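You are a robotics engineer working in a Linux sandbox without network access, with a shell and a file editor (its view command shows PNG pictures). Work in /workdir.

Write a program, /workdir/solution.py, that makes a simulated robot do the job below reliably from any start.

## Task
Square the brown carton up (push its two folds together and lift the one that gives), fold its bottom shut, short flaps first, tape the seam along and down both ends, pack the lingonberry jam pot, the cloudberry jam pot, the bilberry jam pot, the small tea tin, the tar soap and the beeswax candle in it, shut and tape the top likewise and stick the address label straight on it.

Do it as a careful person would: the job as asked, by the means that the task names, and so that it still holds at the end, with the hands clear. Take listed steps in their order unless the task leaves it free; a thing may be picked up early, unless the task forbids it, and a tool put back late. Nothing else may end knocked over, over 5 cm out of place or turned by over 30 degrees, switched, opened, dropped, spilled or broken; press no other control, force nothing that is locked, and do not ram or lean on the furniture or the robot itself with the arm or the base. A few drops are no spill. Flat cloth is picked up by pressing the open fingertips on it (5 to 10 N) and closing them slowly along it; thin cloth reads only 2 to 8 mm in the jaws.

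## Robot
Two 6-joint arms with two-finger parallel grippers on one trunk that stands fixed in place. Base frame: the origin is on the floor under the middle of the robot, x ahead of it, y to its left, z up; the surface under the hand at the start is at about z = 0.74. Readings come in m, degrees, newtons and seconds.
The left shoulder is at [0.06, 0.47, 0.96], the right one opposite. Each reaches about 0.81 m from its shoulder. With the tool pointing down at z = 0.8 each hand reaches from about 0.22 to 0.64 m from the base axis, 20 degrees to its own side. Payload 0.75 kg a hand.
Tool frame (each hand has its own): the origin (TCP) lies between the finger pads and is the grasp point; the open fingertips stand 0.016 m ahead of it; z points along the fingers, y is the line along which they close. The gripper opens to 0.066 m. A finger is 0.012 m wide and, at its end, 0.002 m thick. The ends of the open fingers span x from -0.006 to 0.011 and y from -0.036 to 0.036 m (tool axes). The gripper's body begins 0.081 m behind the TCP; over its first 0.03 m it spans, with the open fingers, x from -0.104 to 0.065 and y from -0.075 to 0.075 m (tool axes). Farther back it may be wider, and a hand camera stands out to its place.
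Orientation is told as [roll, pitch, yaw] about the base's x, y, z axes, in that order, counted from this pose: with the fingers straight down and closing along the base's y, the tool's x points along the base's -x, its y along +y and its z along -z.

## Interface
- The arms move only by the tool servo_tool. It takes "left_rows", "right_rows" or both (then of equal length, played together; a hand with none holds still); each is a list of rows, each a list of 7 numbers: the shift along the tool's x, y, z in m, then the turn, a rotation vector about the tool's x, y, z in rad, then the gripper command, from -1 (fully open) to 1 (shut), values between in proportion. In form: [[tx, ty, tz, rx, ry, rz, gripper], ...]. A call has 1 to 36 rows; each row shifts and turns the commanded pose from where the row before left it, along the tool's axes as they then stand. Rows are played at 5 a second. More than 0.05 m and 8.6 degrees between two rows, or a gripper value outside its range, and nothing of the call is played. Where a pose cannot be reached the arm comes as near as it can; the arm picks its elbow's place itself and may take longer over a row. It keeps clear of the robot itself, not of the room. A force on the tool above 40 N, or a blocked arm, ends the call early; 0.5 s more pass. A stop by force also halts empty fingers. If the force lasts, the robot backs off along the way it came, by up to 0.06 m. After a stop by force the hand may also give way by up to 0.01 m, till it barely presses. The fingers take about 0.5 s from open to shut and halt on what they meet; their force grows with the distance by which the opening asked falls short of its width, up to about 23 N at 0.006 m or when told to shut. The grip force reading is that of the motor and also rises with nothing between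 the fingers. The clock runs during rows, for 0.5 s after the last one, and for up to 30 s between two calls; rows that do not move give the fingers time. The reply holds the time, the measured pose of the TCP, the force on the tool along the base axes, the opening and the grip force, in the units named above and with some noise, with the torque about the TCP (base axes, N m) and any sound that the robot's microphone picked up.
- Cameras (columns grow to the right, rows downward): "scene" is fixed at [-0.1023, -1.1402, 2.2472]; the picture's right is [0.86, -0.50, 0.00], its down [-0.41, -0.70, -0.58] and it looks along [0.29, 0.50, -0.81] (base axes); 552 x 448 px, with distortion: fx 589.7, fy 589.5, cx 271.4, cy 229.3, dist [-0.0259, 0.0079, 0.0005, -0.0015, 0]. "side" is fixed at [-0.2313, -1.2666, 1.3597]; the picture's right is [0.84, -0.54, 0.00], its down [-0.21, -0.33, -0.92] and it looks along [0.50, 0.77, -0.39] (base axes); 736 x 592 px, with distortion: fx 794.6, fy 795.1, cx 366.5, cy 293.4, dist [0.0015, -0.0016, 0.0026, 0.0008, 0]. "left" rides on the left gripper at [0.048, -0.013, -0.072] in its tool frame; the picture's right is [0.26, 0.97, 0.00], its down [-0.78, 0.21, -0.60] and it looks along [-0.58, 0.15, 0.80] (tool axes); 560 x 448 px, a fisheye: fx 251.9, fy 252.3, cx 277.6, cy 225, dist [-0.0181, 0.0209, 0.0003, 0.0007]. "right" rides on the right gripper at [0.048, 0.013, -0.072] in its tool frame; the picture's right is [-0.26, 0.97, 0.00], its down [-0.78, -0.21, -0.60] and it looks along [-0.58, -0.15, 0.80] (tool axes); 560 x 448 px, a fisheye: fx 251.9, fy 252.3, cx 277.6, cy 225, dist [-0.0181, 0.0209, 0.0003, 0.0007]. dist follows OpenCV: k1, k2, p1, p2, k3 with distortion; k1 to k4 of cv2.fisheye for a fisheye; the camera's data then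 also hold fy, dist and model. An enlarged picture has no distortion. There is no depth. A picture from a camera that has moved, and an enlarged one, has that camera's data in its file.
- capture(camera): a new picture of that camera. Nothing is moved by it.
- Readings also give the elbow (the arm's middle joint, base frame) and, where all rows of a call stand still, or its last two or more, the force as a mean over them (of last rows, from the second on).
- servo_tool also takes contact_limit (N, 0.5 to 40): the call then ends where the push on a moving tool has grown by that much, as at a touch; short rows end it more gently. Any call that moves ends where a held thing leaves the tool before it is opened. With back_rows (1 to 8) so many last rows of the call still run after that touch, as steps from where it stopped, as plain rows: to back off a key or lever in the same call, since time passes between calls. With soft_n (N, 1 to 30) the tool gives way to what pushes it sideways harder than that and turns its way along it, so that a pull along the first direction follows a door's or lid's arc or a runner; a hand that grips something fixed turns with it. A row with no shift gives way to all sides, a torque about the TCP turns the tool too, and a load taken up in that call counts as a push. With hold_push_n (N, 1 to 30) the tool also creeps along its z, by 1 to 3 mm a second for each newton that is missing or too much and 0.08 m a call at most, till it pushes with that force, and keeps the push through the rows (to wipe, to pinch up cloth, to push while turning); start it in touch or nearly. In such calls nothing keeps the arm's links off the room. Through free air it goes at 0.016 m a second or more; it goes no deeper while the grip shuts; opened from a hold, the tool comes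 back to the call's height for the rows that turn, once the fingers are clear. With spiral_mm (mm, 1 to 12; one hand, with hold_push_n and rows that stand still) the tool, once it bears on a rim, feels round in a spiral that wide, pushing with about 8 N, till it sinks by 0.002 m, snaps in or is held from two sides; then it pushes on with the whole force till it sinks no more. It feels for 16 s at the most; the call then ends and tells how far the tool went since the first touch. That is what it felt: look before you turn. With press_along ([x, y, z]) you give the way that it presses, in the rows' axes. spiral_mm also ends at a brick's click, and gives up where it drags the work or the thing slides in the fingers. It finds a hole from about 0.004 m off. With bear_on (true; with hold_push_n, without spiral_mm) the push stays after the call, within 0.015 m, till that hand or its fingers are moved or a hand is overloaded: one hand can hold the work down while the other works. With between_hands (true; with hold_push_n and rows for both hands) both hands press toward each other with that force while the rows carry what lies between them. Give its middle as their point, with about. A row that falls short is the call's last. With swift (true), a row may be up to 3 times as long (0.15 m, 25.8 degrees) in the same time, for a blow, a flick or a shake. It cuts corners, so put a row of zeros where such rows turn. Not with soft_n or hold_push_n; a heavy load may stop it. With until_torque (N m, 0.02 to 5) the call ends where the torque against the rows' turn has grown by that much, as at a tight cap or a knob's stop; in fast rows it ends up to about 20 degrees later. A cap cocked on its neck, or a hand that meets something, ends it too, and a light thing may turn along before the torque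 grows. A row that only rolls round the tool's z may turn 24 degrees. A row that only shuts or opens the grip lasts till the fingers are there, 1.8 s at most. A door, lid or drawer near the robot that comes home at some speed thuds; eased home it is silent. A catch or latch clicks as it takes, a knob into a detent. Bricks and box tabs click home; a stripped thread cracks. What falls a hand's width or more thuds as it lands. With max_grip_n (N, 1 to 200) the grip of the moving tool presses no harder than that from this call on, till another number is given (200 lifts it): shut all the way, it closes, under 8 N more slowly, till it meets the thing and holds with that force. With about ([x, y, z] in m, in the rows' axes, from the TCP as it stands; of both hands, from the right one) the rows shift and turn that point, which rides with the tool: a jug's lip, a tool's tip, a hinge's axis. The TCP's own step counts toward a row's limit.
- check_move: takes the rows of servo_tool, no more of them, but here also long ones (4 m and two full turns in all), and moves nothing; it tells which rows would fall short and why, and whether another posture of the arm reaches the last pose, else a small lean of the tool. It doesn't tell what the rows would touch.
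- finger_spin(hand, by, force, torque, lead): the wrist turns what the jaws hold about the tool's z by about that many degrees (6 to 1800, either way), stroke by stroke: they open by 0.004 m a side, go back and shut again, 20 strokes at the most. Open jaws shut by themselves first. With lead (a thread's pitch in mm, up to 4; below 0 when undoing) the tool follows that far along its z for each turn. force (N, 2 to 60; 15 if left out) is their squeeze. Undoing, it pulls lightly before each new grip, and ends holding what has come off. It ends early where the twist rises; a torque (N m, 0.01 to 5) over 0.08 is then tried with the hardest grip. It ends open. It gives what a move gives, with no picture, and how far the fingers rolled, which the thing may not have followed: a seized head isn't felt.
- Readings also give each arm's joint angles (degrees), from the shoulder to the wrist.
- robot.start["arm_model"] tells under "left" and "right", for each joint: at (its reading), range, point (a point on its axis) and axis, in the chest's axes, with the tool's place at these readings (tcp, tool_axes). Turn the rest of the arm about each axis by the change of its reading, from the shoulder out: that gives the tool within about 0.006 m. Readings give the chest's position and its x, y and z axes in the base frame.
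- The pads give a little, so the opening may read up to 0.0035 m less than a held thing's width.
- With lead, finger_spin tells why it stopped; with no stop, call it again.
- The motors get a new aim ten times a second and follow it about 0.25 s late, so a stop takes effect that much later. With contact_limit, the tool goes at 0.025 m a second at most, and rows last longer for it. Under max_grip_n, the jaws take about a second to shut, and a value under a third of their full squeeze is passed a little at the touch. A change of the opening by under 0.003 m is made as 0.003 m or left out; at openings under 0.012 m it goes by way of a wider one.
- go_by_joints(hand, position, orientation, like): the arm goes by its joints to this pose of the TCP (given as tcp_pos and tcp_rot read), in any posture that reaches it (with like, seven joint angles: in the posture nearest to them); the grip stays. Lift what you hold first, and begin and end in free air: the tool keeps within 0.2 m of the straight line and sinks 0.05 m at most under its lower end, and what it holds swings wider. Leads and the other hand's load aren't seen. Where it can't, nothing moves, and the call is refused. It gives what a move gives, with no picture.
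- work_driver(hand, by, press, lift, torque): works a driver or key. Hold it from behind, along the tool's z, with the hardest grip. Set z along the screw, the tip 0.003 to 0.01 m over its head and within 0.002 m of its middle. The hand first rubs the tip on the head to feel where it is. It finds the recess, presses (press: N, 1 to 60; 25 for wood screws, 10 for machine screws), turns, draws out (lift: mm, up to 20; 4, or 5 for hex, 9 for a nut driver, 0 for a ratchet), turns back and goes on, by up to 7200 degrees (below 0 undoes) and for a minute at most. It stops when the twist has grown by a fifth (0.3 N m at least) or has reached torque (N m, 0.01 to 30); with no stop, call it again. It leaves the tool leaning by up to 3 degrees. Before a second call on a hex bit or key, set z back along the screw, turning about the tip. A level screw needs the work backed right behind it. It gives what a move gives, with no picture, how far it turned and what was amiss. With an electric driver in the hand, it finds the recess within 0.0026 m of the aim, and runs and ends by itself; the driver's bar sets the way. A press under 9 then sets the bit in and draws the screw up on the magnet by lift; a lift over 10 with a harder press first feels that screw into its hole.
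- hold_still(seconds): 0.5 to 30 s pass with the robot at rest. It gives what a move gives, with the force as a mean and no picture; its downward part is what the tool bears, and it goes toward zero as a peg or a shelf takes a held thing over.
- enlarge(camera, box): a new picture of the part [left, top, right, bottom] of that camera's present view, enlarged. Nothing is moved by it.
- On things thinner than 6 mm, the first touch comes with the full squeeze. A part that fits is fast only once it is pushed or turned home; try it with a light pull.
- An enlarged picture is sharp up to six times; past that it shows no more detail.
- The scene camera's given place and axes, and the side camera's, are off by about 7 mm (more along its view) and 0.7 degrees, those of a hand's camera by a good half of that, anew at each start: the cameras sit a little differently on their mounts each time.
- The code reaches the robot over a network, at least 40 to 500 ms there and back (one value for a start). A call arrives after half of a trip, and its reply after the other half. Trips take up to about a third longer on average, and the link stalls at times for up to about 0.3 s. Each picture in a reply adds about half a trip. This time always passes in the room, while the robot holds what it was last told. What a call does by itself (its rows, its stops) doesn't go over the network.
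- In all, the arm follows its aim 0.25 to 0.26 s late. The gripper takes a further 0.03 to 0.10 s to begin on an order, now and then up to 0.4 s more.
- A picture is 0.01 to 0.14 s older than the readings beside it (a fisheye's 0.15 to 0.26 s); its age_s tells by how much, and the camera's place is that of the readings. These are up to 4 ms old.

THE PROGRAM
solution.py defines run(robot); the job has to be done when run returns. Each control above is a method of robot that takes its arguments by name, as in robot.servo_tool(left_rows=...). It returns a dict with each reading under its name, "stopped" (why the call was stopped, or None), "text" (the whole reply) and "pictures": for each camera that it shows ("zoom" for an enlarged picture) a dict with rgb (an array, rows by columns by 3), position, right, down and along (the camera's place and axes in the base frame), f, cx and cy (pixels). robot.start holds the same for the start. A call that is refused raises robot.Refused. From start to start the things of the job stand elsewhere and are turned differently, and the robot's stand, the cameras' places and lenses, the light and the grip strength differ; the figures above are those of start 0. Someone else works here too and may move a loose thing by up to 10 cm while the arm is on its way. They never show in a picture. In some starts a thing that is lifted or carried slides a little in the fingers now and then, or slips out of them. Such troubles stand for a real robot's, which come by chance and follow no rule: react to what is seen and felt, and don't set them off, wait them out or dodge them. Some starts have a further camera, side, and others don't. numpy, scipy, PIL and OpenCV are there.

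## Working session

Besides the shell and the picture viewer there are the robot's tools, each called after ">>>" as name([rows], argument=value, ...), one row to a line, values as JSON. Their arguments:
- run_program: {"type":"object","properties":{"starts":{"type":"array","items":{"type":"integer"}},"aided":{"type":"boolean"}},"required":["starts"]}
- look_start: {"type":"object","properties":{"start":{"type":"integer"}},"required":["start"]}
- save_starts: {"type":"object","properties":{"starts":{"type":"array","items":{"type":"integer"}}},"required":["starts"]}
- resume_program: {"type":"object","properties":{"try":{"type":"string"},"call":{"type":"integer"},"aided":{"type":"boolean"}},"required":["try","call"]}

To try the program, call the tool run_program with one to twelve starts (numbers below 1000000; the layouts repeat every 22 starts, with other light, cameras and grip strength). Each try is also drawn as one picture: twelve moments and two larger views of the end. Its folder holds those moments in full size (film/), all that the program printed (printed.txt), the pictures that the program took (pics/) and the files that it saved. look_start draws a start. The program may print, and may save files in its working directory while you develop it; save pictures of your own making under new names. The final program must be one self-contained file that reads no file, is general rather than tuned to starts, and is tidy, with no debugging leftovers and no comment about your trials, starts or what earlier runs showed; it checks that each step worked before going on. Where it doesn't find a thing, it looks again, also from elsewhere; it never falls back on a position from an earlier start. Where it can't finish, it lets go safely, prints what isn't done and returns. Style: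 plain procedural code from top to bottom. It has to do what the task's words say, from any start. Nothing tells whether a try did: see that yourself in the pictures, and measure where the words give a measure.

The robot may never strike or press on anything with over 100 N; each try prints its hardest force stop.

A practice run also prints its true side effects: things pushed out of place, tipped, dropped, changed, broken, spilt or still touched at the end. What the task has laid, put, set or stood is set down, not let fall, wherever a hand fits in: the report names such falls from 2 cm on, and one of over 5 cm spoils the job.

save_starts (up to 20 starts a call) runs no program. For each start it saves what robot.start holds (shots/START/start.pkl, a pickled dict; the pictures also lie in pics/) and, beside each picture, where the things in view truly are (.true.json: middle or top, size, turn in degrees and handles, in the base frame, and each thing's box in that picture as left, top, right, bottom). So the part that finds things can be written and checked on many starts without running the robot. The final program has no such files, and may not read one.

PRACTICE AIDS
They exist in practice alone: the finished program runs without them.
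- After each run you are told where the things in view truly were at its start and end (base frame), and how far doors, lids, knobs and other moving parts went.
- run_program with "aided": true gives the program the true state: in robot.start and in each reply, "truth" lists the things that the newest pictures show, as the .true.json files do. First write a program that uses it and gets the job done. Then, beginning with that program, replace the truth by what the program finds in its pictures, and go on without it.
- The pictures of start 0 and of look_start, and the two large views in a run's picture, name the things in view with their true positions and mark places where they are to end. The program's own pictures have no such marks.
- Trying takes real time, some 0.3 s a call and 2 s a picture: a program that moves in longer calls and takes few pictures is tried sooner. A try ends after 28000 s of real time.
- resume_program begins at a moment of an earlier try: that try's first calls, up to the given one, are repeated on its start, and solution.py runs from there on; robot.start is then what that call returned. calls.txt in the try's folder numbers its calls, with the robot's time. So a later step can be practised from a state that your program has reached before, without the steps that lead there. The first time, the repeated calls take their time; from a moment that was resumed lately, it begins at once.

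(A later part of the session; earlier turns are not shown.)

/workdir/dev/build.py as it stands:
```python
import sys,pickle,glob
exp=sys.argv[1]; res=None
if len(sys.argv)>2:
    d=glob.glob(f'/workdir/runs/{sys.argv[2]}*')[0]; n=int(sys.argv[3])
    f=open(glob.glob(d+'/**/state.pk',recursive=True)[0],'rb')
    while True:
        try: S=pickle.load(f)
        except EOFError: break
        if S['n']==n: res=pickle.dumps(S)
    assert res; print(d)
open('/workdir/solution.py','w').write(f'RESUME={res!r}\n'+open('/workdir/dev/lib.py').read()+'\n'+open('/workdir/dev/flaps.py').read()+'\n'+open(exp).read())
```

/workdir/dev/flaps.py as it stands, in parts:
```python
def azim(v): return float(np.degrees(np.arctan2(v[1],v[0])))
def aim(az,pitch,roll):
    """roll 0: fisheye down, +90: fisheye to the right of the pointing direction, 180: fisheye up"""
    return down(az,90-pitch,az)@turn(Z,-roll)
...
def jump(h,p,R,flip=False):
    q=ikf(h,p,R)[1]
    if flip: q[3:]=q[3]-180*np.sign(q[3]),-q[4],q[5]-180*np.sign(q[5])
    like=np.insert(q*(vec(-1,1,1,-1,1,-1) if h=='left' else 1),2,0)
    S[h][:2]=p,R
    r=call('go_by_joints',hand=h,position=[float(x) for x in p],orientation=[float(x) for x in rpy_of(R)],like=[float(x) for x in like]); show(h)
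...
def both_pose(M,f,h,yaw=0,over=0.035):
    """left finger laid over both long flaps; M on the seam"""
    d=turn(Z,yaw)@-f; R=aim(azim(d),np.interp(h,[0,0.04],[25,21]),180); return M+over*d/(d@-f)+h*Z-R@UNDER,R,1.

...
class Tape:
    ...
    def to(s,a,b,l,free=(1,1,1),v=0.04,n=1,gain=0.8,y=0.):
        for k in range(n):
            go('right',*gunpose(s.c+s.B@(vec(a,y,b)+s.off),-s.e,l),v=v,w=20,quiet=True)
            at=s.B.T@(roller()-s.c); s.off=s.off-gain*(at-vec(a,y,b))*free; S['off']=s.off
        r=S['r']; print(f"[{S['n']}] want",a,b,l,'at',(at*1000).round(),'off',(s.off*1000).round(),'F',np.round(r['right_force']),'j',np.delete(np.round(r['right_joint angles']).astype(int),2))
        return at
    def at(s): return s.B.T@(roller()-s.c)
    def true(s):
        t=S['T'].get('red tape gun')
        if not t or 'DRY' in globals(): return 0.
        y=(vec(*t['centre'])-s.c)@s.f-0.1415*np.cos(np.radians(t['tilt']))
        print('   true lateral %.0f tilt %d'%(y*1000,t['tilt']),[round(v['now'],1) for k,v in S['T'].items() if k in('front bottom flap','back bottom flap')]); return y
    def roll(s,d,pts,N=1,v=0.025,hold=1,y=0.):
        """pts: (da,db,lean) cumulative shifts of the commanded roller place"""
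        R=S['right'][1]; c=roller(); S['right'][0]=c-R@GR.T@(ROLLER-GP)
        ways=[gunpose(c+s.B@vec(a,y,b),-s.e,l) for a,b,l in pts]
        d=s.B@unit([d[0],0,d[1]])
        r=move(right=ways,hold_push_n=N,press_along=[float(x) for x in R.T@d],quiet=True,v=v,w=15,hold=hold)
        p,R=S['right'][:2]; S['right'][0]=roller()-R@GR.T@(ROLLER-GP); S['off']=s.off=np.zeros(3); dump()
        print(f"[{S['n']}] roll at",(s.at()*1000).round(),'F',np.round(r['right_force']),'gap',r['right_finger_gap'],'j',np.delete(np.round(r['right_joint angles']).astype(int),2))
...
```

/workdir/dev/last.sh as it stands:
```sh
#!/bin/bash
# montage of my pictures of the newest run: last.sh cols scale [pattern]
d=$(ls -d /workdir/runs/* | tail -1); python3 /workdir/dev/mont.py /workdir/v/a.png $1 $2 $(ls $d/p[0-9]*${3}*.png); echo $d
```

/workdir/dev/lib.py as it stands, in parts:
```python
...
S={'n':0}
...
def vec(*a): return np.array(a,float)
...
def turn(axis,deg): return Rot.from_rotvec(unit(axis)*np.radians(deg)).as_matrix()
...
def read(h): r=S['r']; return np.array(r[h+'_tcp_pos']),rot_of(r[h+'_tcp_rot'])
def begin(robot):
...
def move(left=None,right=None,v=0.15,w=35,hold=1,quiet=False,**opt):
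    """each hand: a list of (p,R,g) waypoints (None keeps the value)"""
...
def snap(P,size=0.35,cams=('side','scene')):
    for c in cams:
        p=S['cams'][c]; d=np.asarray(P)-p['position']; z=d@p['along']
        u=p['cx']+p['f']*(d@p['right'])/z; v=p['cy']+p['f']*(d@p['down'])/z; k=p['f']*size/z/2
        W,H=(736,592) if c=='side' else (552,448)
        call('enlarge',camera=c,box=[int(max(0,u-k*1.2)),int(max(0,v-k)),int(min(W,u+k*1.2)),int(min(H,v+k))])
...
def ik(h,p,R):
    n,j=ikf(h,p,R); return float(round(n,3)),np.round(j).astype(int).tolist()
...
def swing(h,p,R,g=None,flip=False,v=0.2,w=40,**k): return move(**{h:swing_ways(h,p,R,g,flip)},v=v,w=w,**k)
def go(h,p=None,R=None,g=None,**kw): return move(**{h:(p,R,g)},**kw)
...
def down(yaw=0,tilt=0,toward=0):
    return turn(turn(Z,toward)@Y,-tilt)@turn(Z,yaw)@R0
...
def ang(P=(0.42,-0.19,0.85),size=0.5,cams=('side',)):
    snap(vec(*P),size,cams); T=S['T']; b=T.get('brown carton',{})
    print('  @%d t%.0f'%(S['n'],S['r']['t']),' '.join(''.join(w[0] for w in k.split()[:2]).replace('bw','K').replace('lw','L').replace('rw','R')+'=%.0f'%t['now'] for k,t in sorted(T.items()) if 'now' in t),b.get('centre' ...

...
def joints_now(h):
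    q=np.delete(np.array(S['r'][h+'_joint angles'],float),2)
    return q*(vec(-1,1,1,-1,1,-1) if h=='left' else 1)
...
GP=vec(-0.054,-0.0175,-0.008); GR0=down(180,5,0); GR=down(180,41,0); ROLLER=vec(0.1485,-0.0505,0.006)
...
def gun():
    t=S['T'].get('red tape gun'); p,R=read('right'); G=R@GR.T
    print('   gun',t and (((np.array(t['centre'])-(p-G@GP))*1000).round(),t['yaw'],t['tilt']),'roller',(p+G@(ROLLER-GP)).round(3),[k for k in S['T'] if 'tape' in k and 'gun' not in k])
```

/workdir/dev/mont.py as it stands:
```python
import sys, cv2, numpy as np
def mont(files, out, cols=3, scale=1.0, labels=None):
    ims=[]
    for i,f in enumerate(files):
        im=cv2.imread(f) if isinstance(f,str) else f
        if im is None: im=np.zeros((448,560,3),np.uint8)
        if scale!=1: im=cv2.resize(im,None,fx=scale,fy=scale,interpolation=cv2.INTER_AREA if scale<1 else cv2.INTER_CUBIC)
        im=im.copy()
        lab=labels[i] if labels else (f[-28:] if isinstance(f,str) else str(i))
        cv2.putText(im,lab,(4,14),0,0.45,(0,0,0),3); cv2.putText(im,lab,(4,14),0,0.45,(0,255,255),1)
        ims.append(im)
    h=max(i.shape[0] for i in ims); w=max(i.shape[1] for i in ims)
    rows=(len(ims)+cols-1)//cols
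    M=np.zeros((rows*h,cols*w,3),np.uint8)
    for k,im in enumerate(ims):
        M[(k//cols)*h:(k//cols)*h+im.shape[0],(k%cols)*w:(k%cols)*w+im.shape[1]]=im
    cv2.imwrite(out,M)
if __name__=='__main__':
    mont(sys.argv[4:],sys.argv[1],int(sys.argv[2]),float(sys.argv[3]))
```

View /workdir/v/a.png

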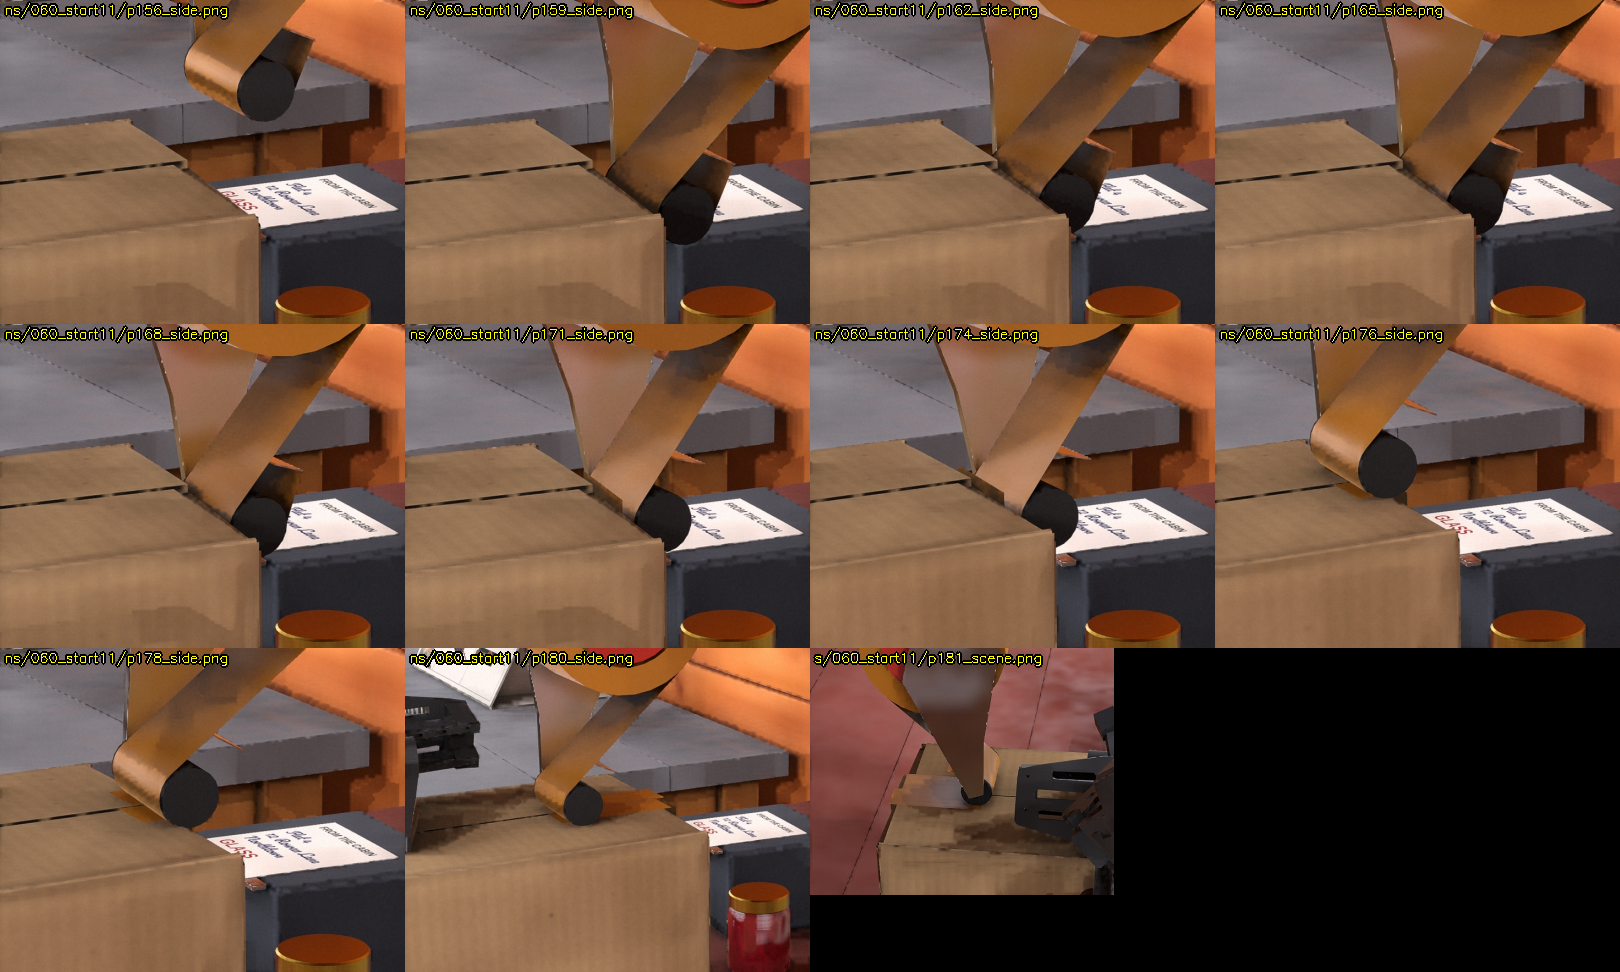

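```bash
cd /workdir; python3 dev/mont.py v/a.png 2 1.6 runs/060_start11/p181_scene.png runs/060_start11/p174_side.png; ls runs/060_start11/film; cat runs/060_start11/p181_scene.json
```

```text
00_258s.png
01_258s.png
02_258s.png
03_272s.png
04_272s.png
05_272s.png
06_272s.png
07_272s.png
08_272s.png
09_284s.png
10_284s.png
11_284s.png
{"position": [0.288, 0.7059, 1.3879], "right": [-0.9914, -0.1311, 0.0], "down": [-0.0823, 0.6222, -0.7785], "along": [0.1021, -0.7718, -0.6277], "f": 2035.7, "cx": 354.6, "cy": 505.8, "age_s": 0.041}
```

View /workdir/v/a.png

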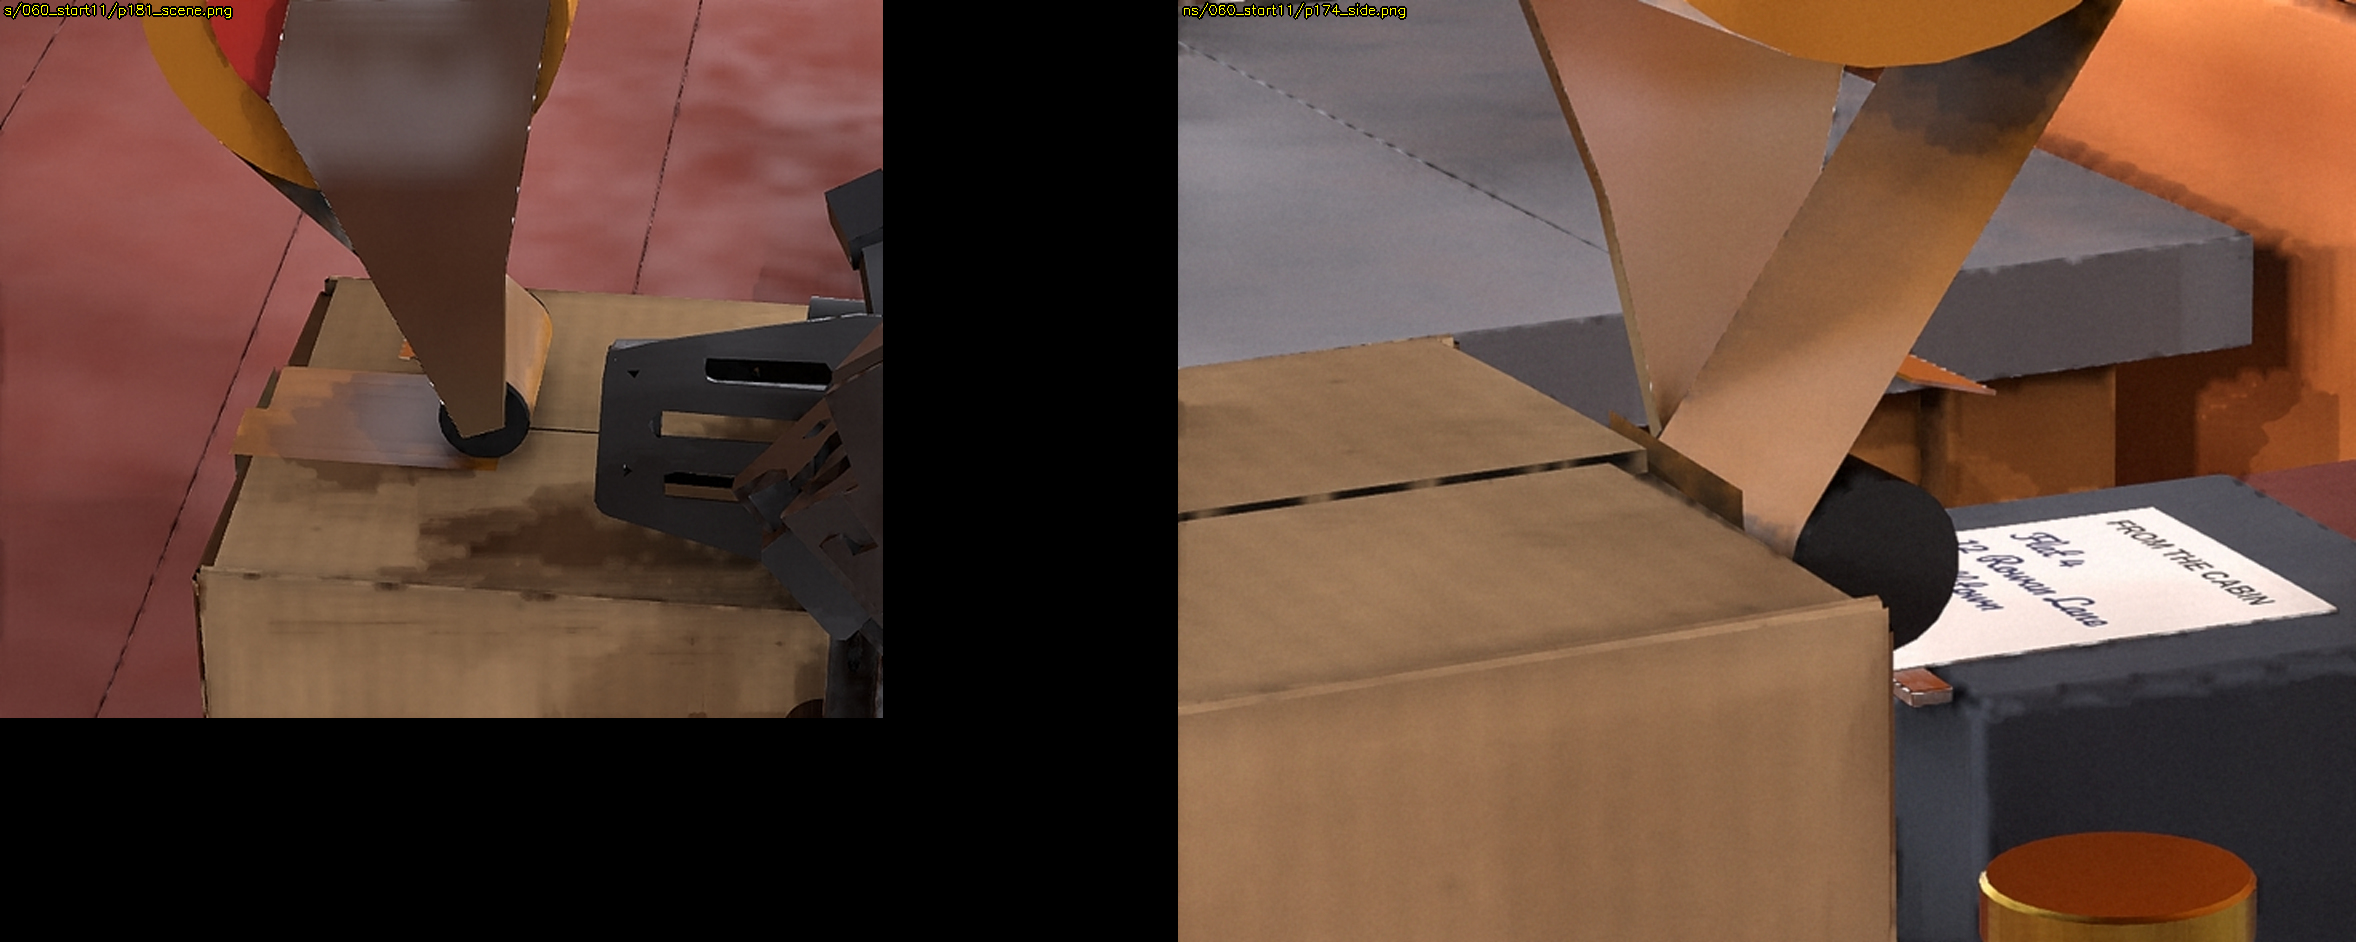

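```bash
cd /workdir
cat > dev/e.py <<'E'
def run(robot):
    begin(robot)
    c=vec(0.359,-0.0585,0.914); e=turn(Z,0)@X; f=np.cross(Z,e); T=Tape(c,e)
    def look(a=-0.11,cams=('side',),s=0.15): snap(c+a*e+0.0*Z,s,cams); gun(); return T.true()
    def both(hs,over,**k): move(left=[both_pose(c-0.002*Z-0.04*e,f,h,10,over=over) for h in hs],**k)
    go('left',S['left'][0]+0.07*Z,quiet=True); both([0.04,0.012],-0.052,quiet=True); both([-0.025],-0.052,v=0.04)
    T.roll((0,-1),[(-0.105-T.at()[0],0,10)],v=0.04,N=3); y=-0.004
    T.to(-0.105,0.05,10,(0,0,0),y=y); T.to(-0.135,0.03,62,y=y); T.to(-0.14,0.01,62,y=y); y-=look()
    T.to(-0.138,-0.016,62,y=y,n=2); look()
    for a in (-0.120,-0.110,-0.102):
        T.to(a,-0.018,62,y=y,n=2); look()
    T.to(-0.12,-0.035,62,y=y); 
    T.to(-0.122,-0.04,35,(0,0,0),y=y); look()
    T.to(-0.15,-0.03,25,(0,0,0)); T.to(-0.15,0.06,15,(0,0,0)); look()
    go('left',S['left'][0]+0.07*Z,quiet=True); go('left',S['left'][0]+0.1*f,quiet=True)
    T.to(-0.1,0.06,10,(0,0,0),y=-0.25,v=0.12)
    q=vec(0.505,-0.51,0.769); G=turn(Z,-11); p=q+G@GP
    R=turn(Z,4)@G@down(180,20,0)
    swing('right',p+0.16*Z,R,w=30); snap(q+0.1*Z,0.5); gun()
    go('right',p+0.06*Z,v=0.05); snap(q+0.05*Z,0.5); gun()
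    go('right',p+0.01*Z,v=0.05); snap(q+0.05*Z,0.5); gun()
    go('right',g=-1.,hold=4); go('right',p+0.12*Z); snap(q+0.05*Z,0.5); print(S['T'].get('red tape gun'))
E
python3 dev/build.py dev/e.py 060 179 && python3 dev/dry.py | tail -12
```

```text
/workdir/runs/060_start11
   gun (array([265., -10.,  65.]), 3.0, 91) roller [ 0.257 -0.062  0.896] []
[200] want -0.12 -0.035 62 at [-120.   -4.  -35.] off [ 0. -0. -0.] F [9. 6. 8.] j [110   0 130 -97  54  59]
[201] want -0.122 -0.04 35 at [-122.   -4.  -40.] off [ 0. -0. -0.] F [9. 6. 8.] j [ 87 -13 123 -54  25  21]
   gun (array([222., -10.,  50.]), 3.0, 91) roller [ 0.237 -0.062  0.874] []
[203] want -0.15 -0.03 25 at [-150.   -0.  -30.] off [ 0. -0. -0.] F [9. 6. 8.] j [ 82 -14 117 -23  26  -4]
[204] want -0.15 0.06 15 at [-150.    0.   60.] off [ 0. -0. -0.] F [9. 6. 8.] j [ 71 -12  95   7  47 -28]
   gun (array([196., -14., -56.]), 3.0, 91) roller [ 0.209 -0.058  0.974] []
[208] want -0.1 0.06 10 at [-100. -250.   60.] off [ 0. -0. -0.] F [9. 6. 8.] j [  8 -34 111  47  86 -83]
   BAD track right reach 0.347..0.389 min [  -6  -33  111    0   39 -179] max [  7   0 121  46  85 -83]
dry ABORT at 208
[]
[('run', 266), ('swing', 124), ('move', 43), ('track', 164)]
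```

```bash
cd /workdir; head -12 runs/052_start11/printed.txt | cut -c1-200; sed -i 's/R=turn(Z,4)@G@down(180,20,0)/R=turn(Z,-6)@G@down(180,15,0); print([ik("right",p+h*Z,R) for h in (0,0.06,0.16)])/' dev/e.py; python3 dev/build.py dev/e.py 060 179 && python3 dev/dry.py | tail -8
```

```text
0 [-175. -175. -175. -176.]
2 [-177. -178. -178. -178.]
-2 [-173. -173. -173. -173.]
4 [-180. -180. -180. -180.]
-4 [-170. -171. -171. -171.]
[137] r p [ 0.443 -0.514  0.877] e [-6  2 -4] [ 0.3  1.  -0.2] F [-7  2  2] gap 0.066 j [  -6   12  111   -1   53 -171]
[139] r p [ 0.446 -0.515  0.759] e [-5  3 -4] [0.2 0.8 0.3] F [-5  1  3] gap 0.066 j [  -6   28  115   -1   33 -171]
[142] r p [ 0.447 -0.516  0.759] e [-4  3 -4] [0.  0.8 0.8] F [-7  1  4] gap 0.022 j [  -6   28  115   -1   33 -171]
   gun (array([ 6., -1., -1.]), -16.0, 45) roller [ 0.58  -0.587  0.817] []
[147] r p [ 0.41  -0.312  1.111] e [  3  -3 -21] [-1.3  3.1 -0.3] F [ 4  0 -8] gap 0.0217 j [  4  -7  99  44  78 -91]
   gun (array([-1., -5., -7.]), -4.0, 90) roller [ 0.4   -0.324  0.913] []
[150] want 0.07 0.06 10 at [65. -5. 44.] off [0. 0. 0.] F [-12.  -9. -11.] j [ 38  17  59  29  68 -53]
/workdir/runs/060_start11
   gun (array([196., -14., -56.]), 3.0, 91) roller [ 0.209 -0.058  0.974] []
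[208] want -0.1 0.06 10 at [-100. -250.   60.] off [ 0. -0. -0.] F [9. 6. 8.] j [  8 -34 111  47  86 -83]
[(0.341, [-5, 25, 123, -10, 18, -159]), (0.345, [-5, 15, 122, -6, 28, -163]), (0.374, [-5, 3, 115, -4, 47, -166])]
   gun (array([-89., 448., 170.]), 3.0, 91) roller [ 0.619 -0.603  0.845] []
   gun (array([-89., 448., 270.]), 3.0, 91) roller [ 0.619 -0.603  0.745] []
   gun (array([-89., 448., 320.]), 3.0, 91) roller [ 0.619 -0.603  0.695] []
{'name': 'red tape gun', 'centre': [0.415, -0.067, 1.075], 'size': [0.307, 0.125, 0.058], 'yaw': 3.0, 'tilt': 91, 'foot_top_z': [0.911, 1.24], 'handles': [[0.375, -0.068, 1.161]]}
dry ok 221
```

>>> resume_program(try="060_start11", call=179, aided=true)

```text
start 11: the program ran to its end; ended at 341 s after 42 calls; force stops 0; side effects: none; picture: runs/061_start11/film.png
truly, at the start (base frame, m): brown carton middle [0.463, -0.125, 0.742], turned -96.0 degrees; lingonberry jam pot middle [0.582, 0.04, 0.771], turned -177.0 degrees; brown carton inside top [0.422, -0.121, 0.818], turned -96.0 degrees; cloudberry jam pot middle [0.36, 0.078, 0.771], turned 178.0 degrees; bilberry jam pot middle [0.352, 0.171, 0.771], turned 70.0 degrees; small tea tin middle [0.45, 0.185, 0.774], turned -1.0 degrees; tar soap middle [0.494, 0.282, 0.753], turned -86.0 degrees; beeswax candle middle [0.452, 0.042, 0.769], turned -46.0 degrees; address label middle [0.625, 0.159, 0.815], turned -93.0 degrees; brown carton left bottom flap middle [0.384, -0.087, 0.748], turned to 0.0 degrees (shut 90.0, open 0.0); brown carton front bottom flap middle [0.378, -0.117, 0.742], turned to 0.0 degrees (shut 90.0, open 0.0); brown carton left wall middle [0.466, -0.095, 0.748], turned to 2.0 degrees (shut 90.0, open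 0.0); brown carton back bottom flap middle [0.363, -0.266, 0.751], turned to 0.0 degrees (shut 90.0, open 0.0); brown carton right bottom flap middle [0.364, -0.296, 0.744], turned to -0.0 degrees (shut 90.0, open 0.0); brown carton back wall middle [0.449, -0.274, 0.751], turned to 178.0 degrees (shut 90.0, open 0.0); brown carton right wall middle [0.446, -0.304, 0.744], turned to 2.0 degrees (shut 90.0, open 0.0)
truly, at the end (base frame, m): brown carton middle [0.361, 0.021, 0.864], turned -179.0 degrees; lingonberry jam pot middle [0.592, 0.039, 0.771], turned 179.0 degrees; brown carton inside top [0.362, -0.056, 0.906], turned -179.0 degrees; cloudberry jam pot middle [0.418, 0.371, 0.771], turned 176.0 degrees; bilberry jam pot middle [0.352, 0.171, 0.771], turned 70.0 degrees; small tea tin middle [0.45, 0.185, 0.774], turned -1.0 degrees; tar soap middle [0.494, 0.282, 0.753], turned -86.0 degrees; beeswax candle middle [0.331, 0.297, 0.769], turned -47.0 degrees; address label middle [0.625, 0.159, 0.815], turned -93.0 degrees; red tape gun middle [0.501, -0.525, 0.769], turned -18.0 degrees; brown carton front bottom flap middle [0.361, -0.017, 0.912], turned to 90.3 degrees (shut 90.0, open 0.0); brown carton right bottom flap middle [0.29, -0.058, 0.908], turned to 90.0 degrees (shut 90.0, open 0.0); brown carton right wall middle [0.252, -0.057, 0.864], turned to 87.6 degrees (shut 90.0, open 0.0); brown carton front top flap middle [0.361, 0.02, 0.778], turned to 0.7 degrees (shut 90.0, open 0.0); brown carton left bottom flap middle [0.427, -0.054, 0.908], turned to 90.0 degrees (shut 90.0, open 0.0); brown carton back bottom flap middle [0.356, -0.095, 0.912], turned to 90.2 degrees (shut 90.0, open 0.0)
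truly, parts that move: brown carton left bottom flap turns from 90 (shut) to 0 (open) degrees: 0 at the start, 0 to 90 on the way, 90 at the end; brown carton front bottom flap turns from 90 (shut) to 0 (open) degrees: 0 at the start, 0 to 90.3 on the way, 90.3 at the end; brown carton left wall turns from 90 (shut) to 0 (open) degrees: 2 at the start, 2 to 2 on the way, 2 at the end; brown carton back bottom flap turns from 90 (shut) to 0 (open) degrees: 0 at the start, 0 to 90.3 on the way, 90.2 at the end; brown carton right bottom flap turns from 90 (shut) to 0 (open) degrees: -0 at the start, -0 to 90 on the way, 90 at the end; brown carton back wall turns from 90 (shut) to 0 (open) degrees: 178 at the start, 92.4 to 178 on the way, 92.4 at the end; brown carton right wall turns from 90 (shut) to 0 (open) degrees: 2 at the start, 2 to 87.6 on the way, 87.6 at the end; brown carton front top flap turns from 90 (shut) to 0 (open) degrees: 0.7 at the start, 0.7 to 0.7 on the way, 0.7 at the end
 [ 0.235 -0.06   0.89 ] []
   true lateral 1 tilt 91 [90.3, 90.3]
[195] want -0.11 -0.018 62 at [-115.   -3.  -22.] off [26. -2. 24.] F [-7.  6. -8.] j [106  -5 129 -92  48  53]
   gun (array([13., -8., -8.]), 3.0, 94) roller [ 0.244 -0.061  0.892] []
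   true lateral 4 tilt 94 [90.3, 90.3]
  !! ['heard: rip']
[198] want -0.102 -0.018 62 at [-108.    1.  -18.] off [39. -9. 26.] F [-11.   9.  -5.] j [104  -7 129 -93  45  53]
   gun (array([ 11., -12., -11.]), 2.0, 96) roller [ 0.251 -0.057  0.896] []
   true lateral 6 tilt 96 [90.3, 90.3]
  !! ['heard: rip']
[200] want -0.12 -0.035 62 at [-108.   -7.  -24.] off [29. -7. 17.] F [-4.  2.  1.] j [105  -7 131 -95  47  56]
  !! ['heard: snap']
[201] want -0.122 -0.04 35 at [-116.  -14.  -42.] off [29. -7. 17.] F [-2.  4. -7.] j [ 83 -14 121 -40  24   8]
   gun (array([  5., -14., -14.]), -3.0, 91) roller [ 0.243 -0.073  0.872] []
   true lateral -15 tilt 91 [90.3, 90.3]
[203] want -0.15 -0.03 25 at [-133.  -13.  -25.] off [29. -7. 17.] F [-2. -5. -8.] j [ 77 -14 114 -12  29 -16]
[204] want -0.15 0.06 15 at [-130.  -11.   69.] off [29. -7. 17.] F [ -5.  -7. -11.] j [ 66 -11  90  10  52 -32]
   gun (array([ -2., -13., -14.]), -11.0, 89) roller [ 0.229 -0.07   0.983] []
   true lateral -16 tilt 89 [90.3, 90.2]
[208] want -0.1 0.06 10 at [ -82. -260.   72.] off [29. -7. 17.] F [-2.  1. -9.] j [  6 -28 104  47  89 -82]
[(0.341, [-5, 25, 123, -10, 18, -159]), (0.345, [-5, 15, 122, -6, 28, -163]), (0.374, [-5, 3, 115, -4, 47, -166])]
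[209] r p [ 0.436 -0.513  0.918] e [-13   4  -2] [ 0.4  1.4 -0.3] F [-4  1 -2] gap 0.0217 j [  -5    2  117   -4   48 -166]
   gun (array([10., -9., -4.]), -24.0, 33) roller [ 0.604 -0.6    0.837] []
[212] r p [ 0.439 -0.514  0.822] e [-9  2  2] [ 0.   0.8 -0.1] F [1 1 4] gap 0.0217 j [  -5   14  123   -6   29 -163]
   gun (array([10., -8.,  8.]), -22.0, 19) roller [ 0.608 -0.601  0.744] []
[215] r p [ 0.44  -0.516  0.773] e [-9  1  2] [ 0.1  0.7 -0.3] F [2 0 3] gap 0.0217 j [  -5   22  124   -9   20 -160]
   gun (array([ 9., -5., 22.]), -19.0, 4) roller [ 0.609 -0.603  0.695] []
[218] r p [ 0.44  -0.516  0.773] e [-8  0  2] [ 0.1  0.6 -0.4] F [2 0 0] gap 0.066 j [  -5   22  124   -9   20 -160]
[219] r p [ 0.438 -0.516  0.872] e [-11   1  -9] [0.2 2.1 0.1] F [ 1  1 -7] gap 0.066 j [  -5    8  120   -5   40 -165]
{'name': 'red tape gun', 'centre': [0.501, -0.525, 0.769], 'size': [0.307, 0.125, 0.058], 'yaw': -18.0, 'tilt': 0, 'foot_top_z': [0.74, 0.798], 'handles': [[0.407, -0.513, 0.769]]}
```

```bash
cd /workdir
cat > dev/e.py <<'E'
def run(robot):
    begin(robot)
    c=vec(0.3585,-0.056,0.864); e=turn(Z,1)@X; f=np.cross(Z,e); P=c+0.03*Z
    def L(out,z=0.,at=c):
        R=aim(azim(-f),35,0); return at+(0.0785+out)*f+z*Z-R@UNDER,R,1.
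    def Rr(out,z=0.,th=0.,at=c):
        R=turn(f,SG*th)@aim(azim(f),25*np.cos(np.radians(th)),180); return at-(0.0785+out)*f+z*Z-R@vec(0.002+0.006*np.cos(np.radians(th)),0,0.016),R,-1.
    global SG; SG=1
    for SG in (1,-1): print([ik('right',*Rr(0,0.07,th)[:2]) for th in (0,45,90,135,180)])
    SG=1
    print(ik('left',*L(0)[:2]),joints_now('left'))
    go('left',S['left'][0]+0.08*Z,quiet=True)
    jump('left',*L(0.05,0.12)[:2]); jump('right',*Rr(0.06,0.08)[:2])
    move(left=[L(0.02,0.03),L(0.015)],right=[Rr(0.03,0.03),Rr(0.02)]); ang(P,0.45)
    dl=L(0.015)[0]-read('left')[0]; dr=Rr(0.02)[0]-read('right')[0]
    def both(ws,**k): move(left=[(L(ol,z)[0]+dl,)+L(0)[1:] for ol,o,z,th in ws],right=[(Rr(o,z,th)[0]+dr,)+Rr(o,z,th)[1:] for ol,o,z,th in ws],**k)
    both([(0.015,-0.008,0,0)],v=0.03); ang(P,0.45)
    both([(-0.015,-0.025,0,0)],v=0.03); ang(P,0.45)
    both([(-0.015,-0.025,0.08,0)],v=0.06); ang(P,0.45)
    both([(-0.015,-0.025,0.08,th) for th in (15,30,45,60,75,90)],w=30); ang(P,0.45)
    both([(-0.015,-0.025,0.08,th) for th in (105,120,135,150,165,180)],w=30); ang(P,0.45)
    both([(-0.015,-0.025,-0.074,180)],v=0.06); ang(P,0.45)
    both([(0.02,0.015,-0.074,180)],v=0.04); both([(0.05,0.05,-0.05,180),(0.07,0.07,0.1,180)],quiet=True); ang(P,0.45,('side','scene'))
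E
python3 dev/build.py dev/e.py 061 219 && python3 dev/dry.py | tail -8
```

```text
/workdir/runs/061_start11
[(0.338, [24, 14, 123, 88, 56, 49]), (0.369, [20, 25, 116, 87, 76, 87]), (0.326, [22, 27, 126, 109, 81, 116]), (0.289, [26, 15, 134, 118, 60, 162]), (0.339, [25, 13, 123, 88, 56, -130])]
[(0.338, [24, 14, 123, 88, 56, 49]), (0.291, [26, 15, 134, 117, 61, -19]), (0.329, [21, 27, 125, 108, 81, -64]), (0.372, [20, 25, 115, 87, 76, -92]), (0.339, [25, 13, 123, 88, 56, -130])]
(0.399, [-42, 27, 109, -91, 37, 122]) [ -41.1    3.1  132.1 -108.3   36.5  -48.7]
   BAD track right reach 0.301..0.351 min [ 25  11 120  88  48 118] max [ 30  25 131 122  77 233]
dry ABORT at 227
[]
[('run', 268), ('both', 263), ('move', 43), ('track', 164)]
```

```bash
cd /workdir; sed -i "s/jump('right',\*Rr(0.06,0.08)\[:2\])/jump('right',*Rr(0.06,0.08)[:2],flip=True)/" dev/e.py; python3 dev/build.py dev/e.py 061 219 && python3 dev/dry.py | tail -2
```

```text
/workdir/runs/061_start11
(0.399, [-42, 27, 109, -91, 37, 122]) [ -41.1    3.1  132.1 -108.3   36.5  -48.7]
dry ok 231
```

>>> resume_program(try="061_start11", call=219, aided=true)

```text
start 11: the program ran to its end; ended at 371 s after 21 calls; force stops 3, the hardest at 49 N; side effects: parcel back bottom is still touched; picture: runs/062_start11/film.png
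truly, at the start (base frame, m): brown carton middle [0.463, -0.125, 0.742], turned -96.0 degrees; lingonberry jam pot middle [0.582, 0.04, 0.771], turned -177.0 degrees; brown carton inside top [0.422, -0.121, 0.818], turned -96.0 degrees; cloudberry jam pot middle [0.36, 0.078, 0.771], turned 178.0 degrees; bilberry jam pot middle [0.352, 0.171, 0.771], turned 70.0 degrees; small tea tin middle [0.45, 0.185, 0.774], turned -1.0 degrees; tar soap middle [0.494, 0.282, 0.753], turned -86.0 degrees; beeswax candle middle [0.452, 0.042, 0.769], turned -46.0 degrees; address label middle [0.625, 0.159, 0.815], turned -93.0 degrees; brown carton left bottom flap middle [0.384, -0.087, 0.748], turned to 0.0 degrees (shut 90.0, open 0.0); brown carton front bottom flap middle [0.378, -0.117, 0.742], turned to 0.0 degrees (shut 90.0, open 0.0); brown carton left wall middle [0.466, -0.095, 0.748], turned to 2.0 degrees (shut 90.0, open 0.0); brown carton back bottom flap middle [0.363, -0.266, 0.751], turned to 0.0 degrees (shut 90.0, open 0.0); brown carton right bottom flap middle [0.364, -0.296, 0.744], turned to -0.0 degrees (shut 90.0, open 0.0); brown carton back wall middle [0.449, -0.274, 0.751], turned to 178.0 degrees (shut 90.0, open 0.0); brown carton right wall middle [0.446, -0.304, 0.744], turned to 2.0 degrees (shut 90.0, open 0.0)
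truly, at the end (base frame, m): brown carton middle [0.29, -0.031, 0.864], turned -173.0 degrees; lingonberry jam pot middle [0.592, 0.039, 0.771], turned 179.0 degrees; brown carton inside top [0.3, -0.108, 0.905], turned -173.0 degrees; cloudberry jam pot middle [0.418, 0.371, 0.771], turned 176.0 degrees; bilberry jam pot middle [0.352, 0.171, 0.771], turned 70.0 degrees; small tea tin middle [0.45, 0.185, 0.774], turned -1.0 degrees; tar soap middle [0.494, 0.282, 0.753], turned -86.0 degrees; beeswax candle middle [0.331, 0.297, 0.769], turned -47.0 degrees; address label middle [0.625, 0.159, 0.815], turned -93.0 degrees; brown carton left bottom flap middle [0.365, -0.099, 0.907], turned to 90.0 degrees (shut 90.0, open 0.0); brown carton left wall middle [0.403, -0.095, 0.863], turned to 87.6 degrees (shut 90.0, open 0.0); brown carton back bottom flap middle [0.298, -0.147, 0.91], turned to 90.3 degrees (shut 90.0, open 0.0); brown carton back wall middle [0.303, -0.184, 0.861], turned to 92.4 degrees (shut 90.0, open 0.0); brown carton front bottom flap middle [0.295, -0.07, 0.911], turned to 90.2 degrees (shut 90.0, open 0.0); brown carton front top flap middle [0.29, -0.029, 0.778], turned to -1.2 degrees (shut 90.0, open 0.0); brown carton left top flap middle [0.402, -0.093, 0.78], turned to 0.1 degrees (shut 90.0, open 0.0)
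truly, parts that move: brown carton left bottom flap turns from 90 (shut) to 0 (open) degrees: 0 at the start, 0 to 90 on the way, 90 at the end; brown carton front bottom flap turns from 90 (shut) to 0 (open) degrees: 0 at the start, 0 to 90.3 on the way, 90.2 at the end; brown carton left wall turns from 90 (shut) to 0 (open) degrees: 2 at the start, 2 to 87.6 on the way, 87.6 at the end; brown carton back bottom flap turns from 90 (shut) to 0 (open) degrees: 0 at the start, 0 to 90.3 on the way, 90.3 at the end; brown carton right bottom flap turns from 90 (shut) to 0 (open) degrees: -0 at the start, -0 to 90 on the way, 89.9 at the end; brown carton back wall turns from 90 (shut) to 0 (open) degrees: 178 at the start, 92.4 to 178 on the way, 92.4 at the end; brown carton right wall turns from 90 (shut) to 0 (open) degrees: 2 at the start, 2 to 87.6 on the way, 87.6 at the end; brown carton front top flap turns from 90 (shut) to 0 (open) degrees: 0.7 at the start, -1.2 to 0.9 on the way, -1.2 at the end
.4  0.6  0.1] F [-6 -4  4] gap 0.066 j [  26   25  124  -83  -56 -145]
  @226 t352 bb=90 bt=1 K=92 fb=90 ft=1 lb=90 rb=90 [0.361, 0.028, 0.864] -180.0 90
[227] l p [0.378 0.048 0.857] e [ 19  27 -16] [2.3 1.  3. ] F [-8 23  3] gap 0.0 j [  40   29  107   88   35 -118]
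[227] r p [ 0.373 -0.144  0.858] e [ 10 -21 -10] [-1.3  0.2 -2.1] F [ -7 -18   5] gap 0.066 j [  25   26  122  -82  -54 -145]
  @228 t354 bb=90 bt=1 K=92 fb=90 ft=0 lb=90 L=88 [0.361, 0.028, 0.864] 178.0 88
[229] l p [0.378 0.046 0.922] e [ 20  26 -31] [3.4 2.  2.9] F [ 0 13 -9] gap 0.0 j [ 41  21 104  70  37 -97]
[229] r p [ 0.375 -0.143  0.93 ] e [ 11 -20 -18] [-1.5  1.4 -2.5] F [  0 -14  -5] gap 0.066 j [  25   15  121  -92  -54 -127]
  @230 t356 bb=90 bt=1 K=92 fb=90 lb=90 L=88 rb=90 [0.361, 0.023, 0.863] 178.0 83
[231] l p [0.361 0.032 0.928] e [  3  12 -25] [2.8 1.8 0.2] F [-1  8 -6] gap 0.0 j [ 43  21 103  70  38 -97]
[231] r p [ 0.396 -0.147  0.951] e [ 34 -26   2] [ 0.8 -2.1 -5.8] F [13 -8  4] gap 0.0645 j [ 21  26 122 -67 -78 -63]
  @232 t361 bb=90 K=92 fb=90 ft=0 lb=90 L=88 rb=90 [0.314, 0.0, 0.864] -161.0 90
[233] l p [0.357 0.026 0.934] e [ -1   5 -19] [ 2.   1.6 -0.2] F [ 0  1 -4] gap 0.0 j [ 44  21 103  71  38 -97]
[233] r p [ 0.36  -0.123  0.946] e [-4 -1 -6] [-0.7  0.8  0. ] F [-7 -3  2] gap 0.066 j [ 29  14 120 -92 -53  55]
  @234 t365 bb=90 K=92 fb=90 ft=1 lb=90 L=88 rb=90 [0.281, 0.0, 0.864] -171.0 90
  !! ['stopped in row 8 (right hand): the force on the tool passed its limit at 42 N (the readings are from after the stop); the commanded pose is now the measured one']
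[235] l p [0.366 0.015 0.916] e [0 0 0] [0. 0. 0.] F [-2  1 -4] gap 0.0 j [  44   24  104   86   36 -113]
[235] r p [ 0.373 -0.112  0.928] e [0 0 0] [0. 0. 0.] F [2 1 1] gap 0.066 j [ 29  20 120 -80 -56  48]
  @236 t367 bb=90 K=92 fb=90 ft=0 lb=90 lt=0 L=88 [0.287, -0.015, 0.864] -173.0 90
  !! ['stopped in row 9 (right hand): the force on the tool passed its limit at 40 N (the readings are from after the stop); the commanded pose is now the measured one']
[237] l p [0.365 0.027 0.886] e [0 0 0] [0. 0. 0.] F [-2  2 -3] gap 0.0 j [  42   27  107   92   37 -124]
[237] r p [ 0.376 -0.116  0.926] e [0 0 0] [0. 0. 0.] F [1 0 0] gap 0.066 j [ 27  22 120 -78 -60  46]
  !! ['stopped in row 4 (right hand): the force on the tool passed its limit at 49 N (the readings are from after the stop); the commanded pose is now the measured one']
  @240 t371 bb=90 K=92 fb=90 ft=-1 lb=90 lt=0 L=88 [0.29, -0.031, 0.864] -173.0 91
```

```bash
cd /workdir; head -12 runs/062_start11/printed.txt | cut -c1-200; dev/last.sh 4 0.55
```

```text
[(0.338, [24, 14, 123, 88, 56, 49]), (0.369, [20, 25, 116, 87, 76, 87]), (0.326, [22, 27, 126, 109, 81, 116]), (0.289, [26, 15, 134, 118, 60, 162]), (0.339, [25, 13, 123, 88, 56, -130])]
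[(0.338, [24, 14, 123, 88, 56, 49]), (0.291, [26, 15, 134, 117, 61, -19]), (0.329, [21, 27, 125, 108, 81, -64]), (0.372, [20, 25, 115, 87, 76, -92]), (0.339, [25, 13, 123, 88, 56, -130])]
(0.399, [-42, 27, 109, -91, 37, 122]) [ -41.1    3.1  132.1 -108.3   36.5  -48.7]
[221] l p [0.353 0.09  0.982] e [-3  2 -8] [1.  0.9 0.1] F [-9  5 -1] gap 0.0 j [ 37   9 111  67  44 -96]
[222] r p [ 0.363 -0.214  0.942] e [ 2 -2 -2] [-0.2 -0.  -0.4] F [0 0 2] gap 0.066 j [  14   10  127  -99  -63 -132]
[223] l p [0.356 0.055 0.867] e [-1  2 -3] [ 0.6  0.4 -0.1] F [0 2 3] gap 0.0 j [  41   26  112   90   38 -123]
[223] r p [ 0.357 -0.176  0.859] e [-4 -4 -5] [-0.2  0.9 -0. ] F [-5 -3  4] gap 0.066 j [  20   25  127  -86  -59 -147]
  @224 t350 bb=90 bt=2 K=92 fb=90 ft=1 lb=90 rb=90 [0.361, 0.021, 0.864] -179.0 90
[225] l p [0.354 0.054 0.865] e [-3  4 -8] [ 1.   0.9 -0.1] F [-6  6  2] gap 0.0 j [  41   26  111   89   38 -122]
[225] r p [ 0.36  -0.144  0.864] e [-4 -4 -4] [-0.4  0.6  0.1] F [-6 -4  4] gap 0.066 j [  26   25  124  -83  -56 -145]
  @226 t352 bb=90 bt=1 K=92 fb=90 ft=1 lb=90 rb=90 [0.361, 0.028, 0.864] -180.0 90
[227] l p [0.378 0.048 0.857] e [ 19  27 -16] [2.3 1.  3. ] F [-8 23  3] gap 0.0 j [  40   29  107   88   35 -118]
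/workdir/runs/062_start11
```

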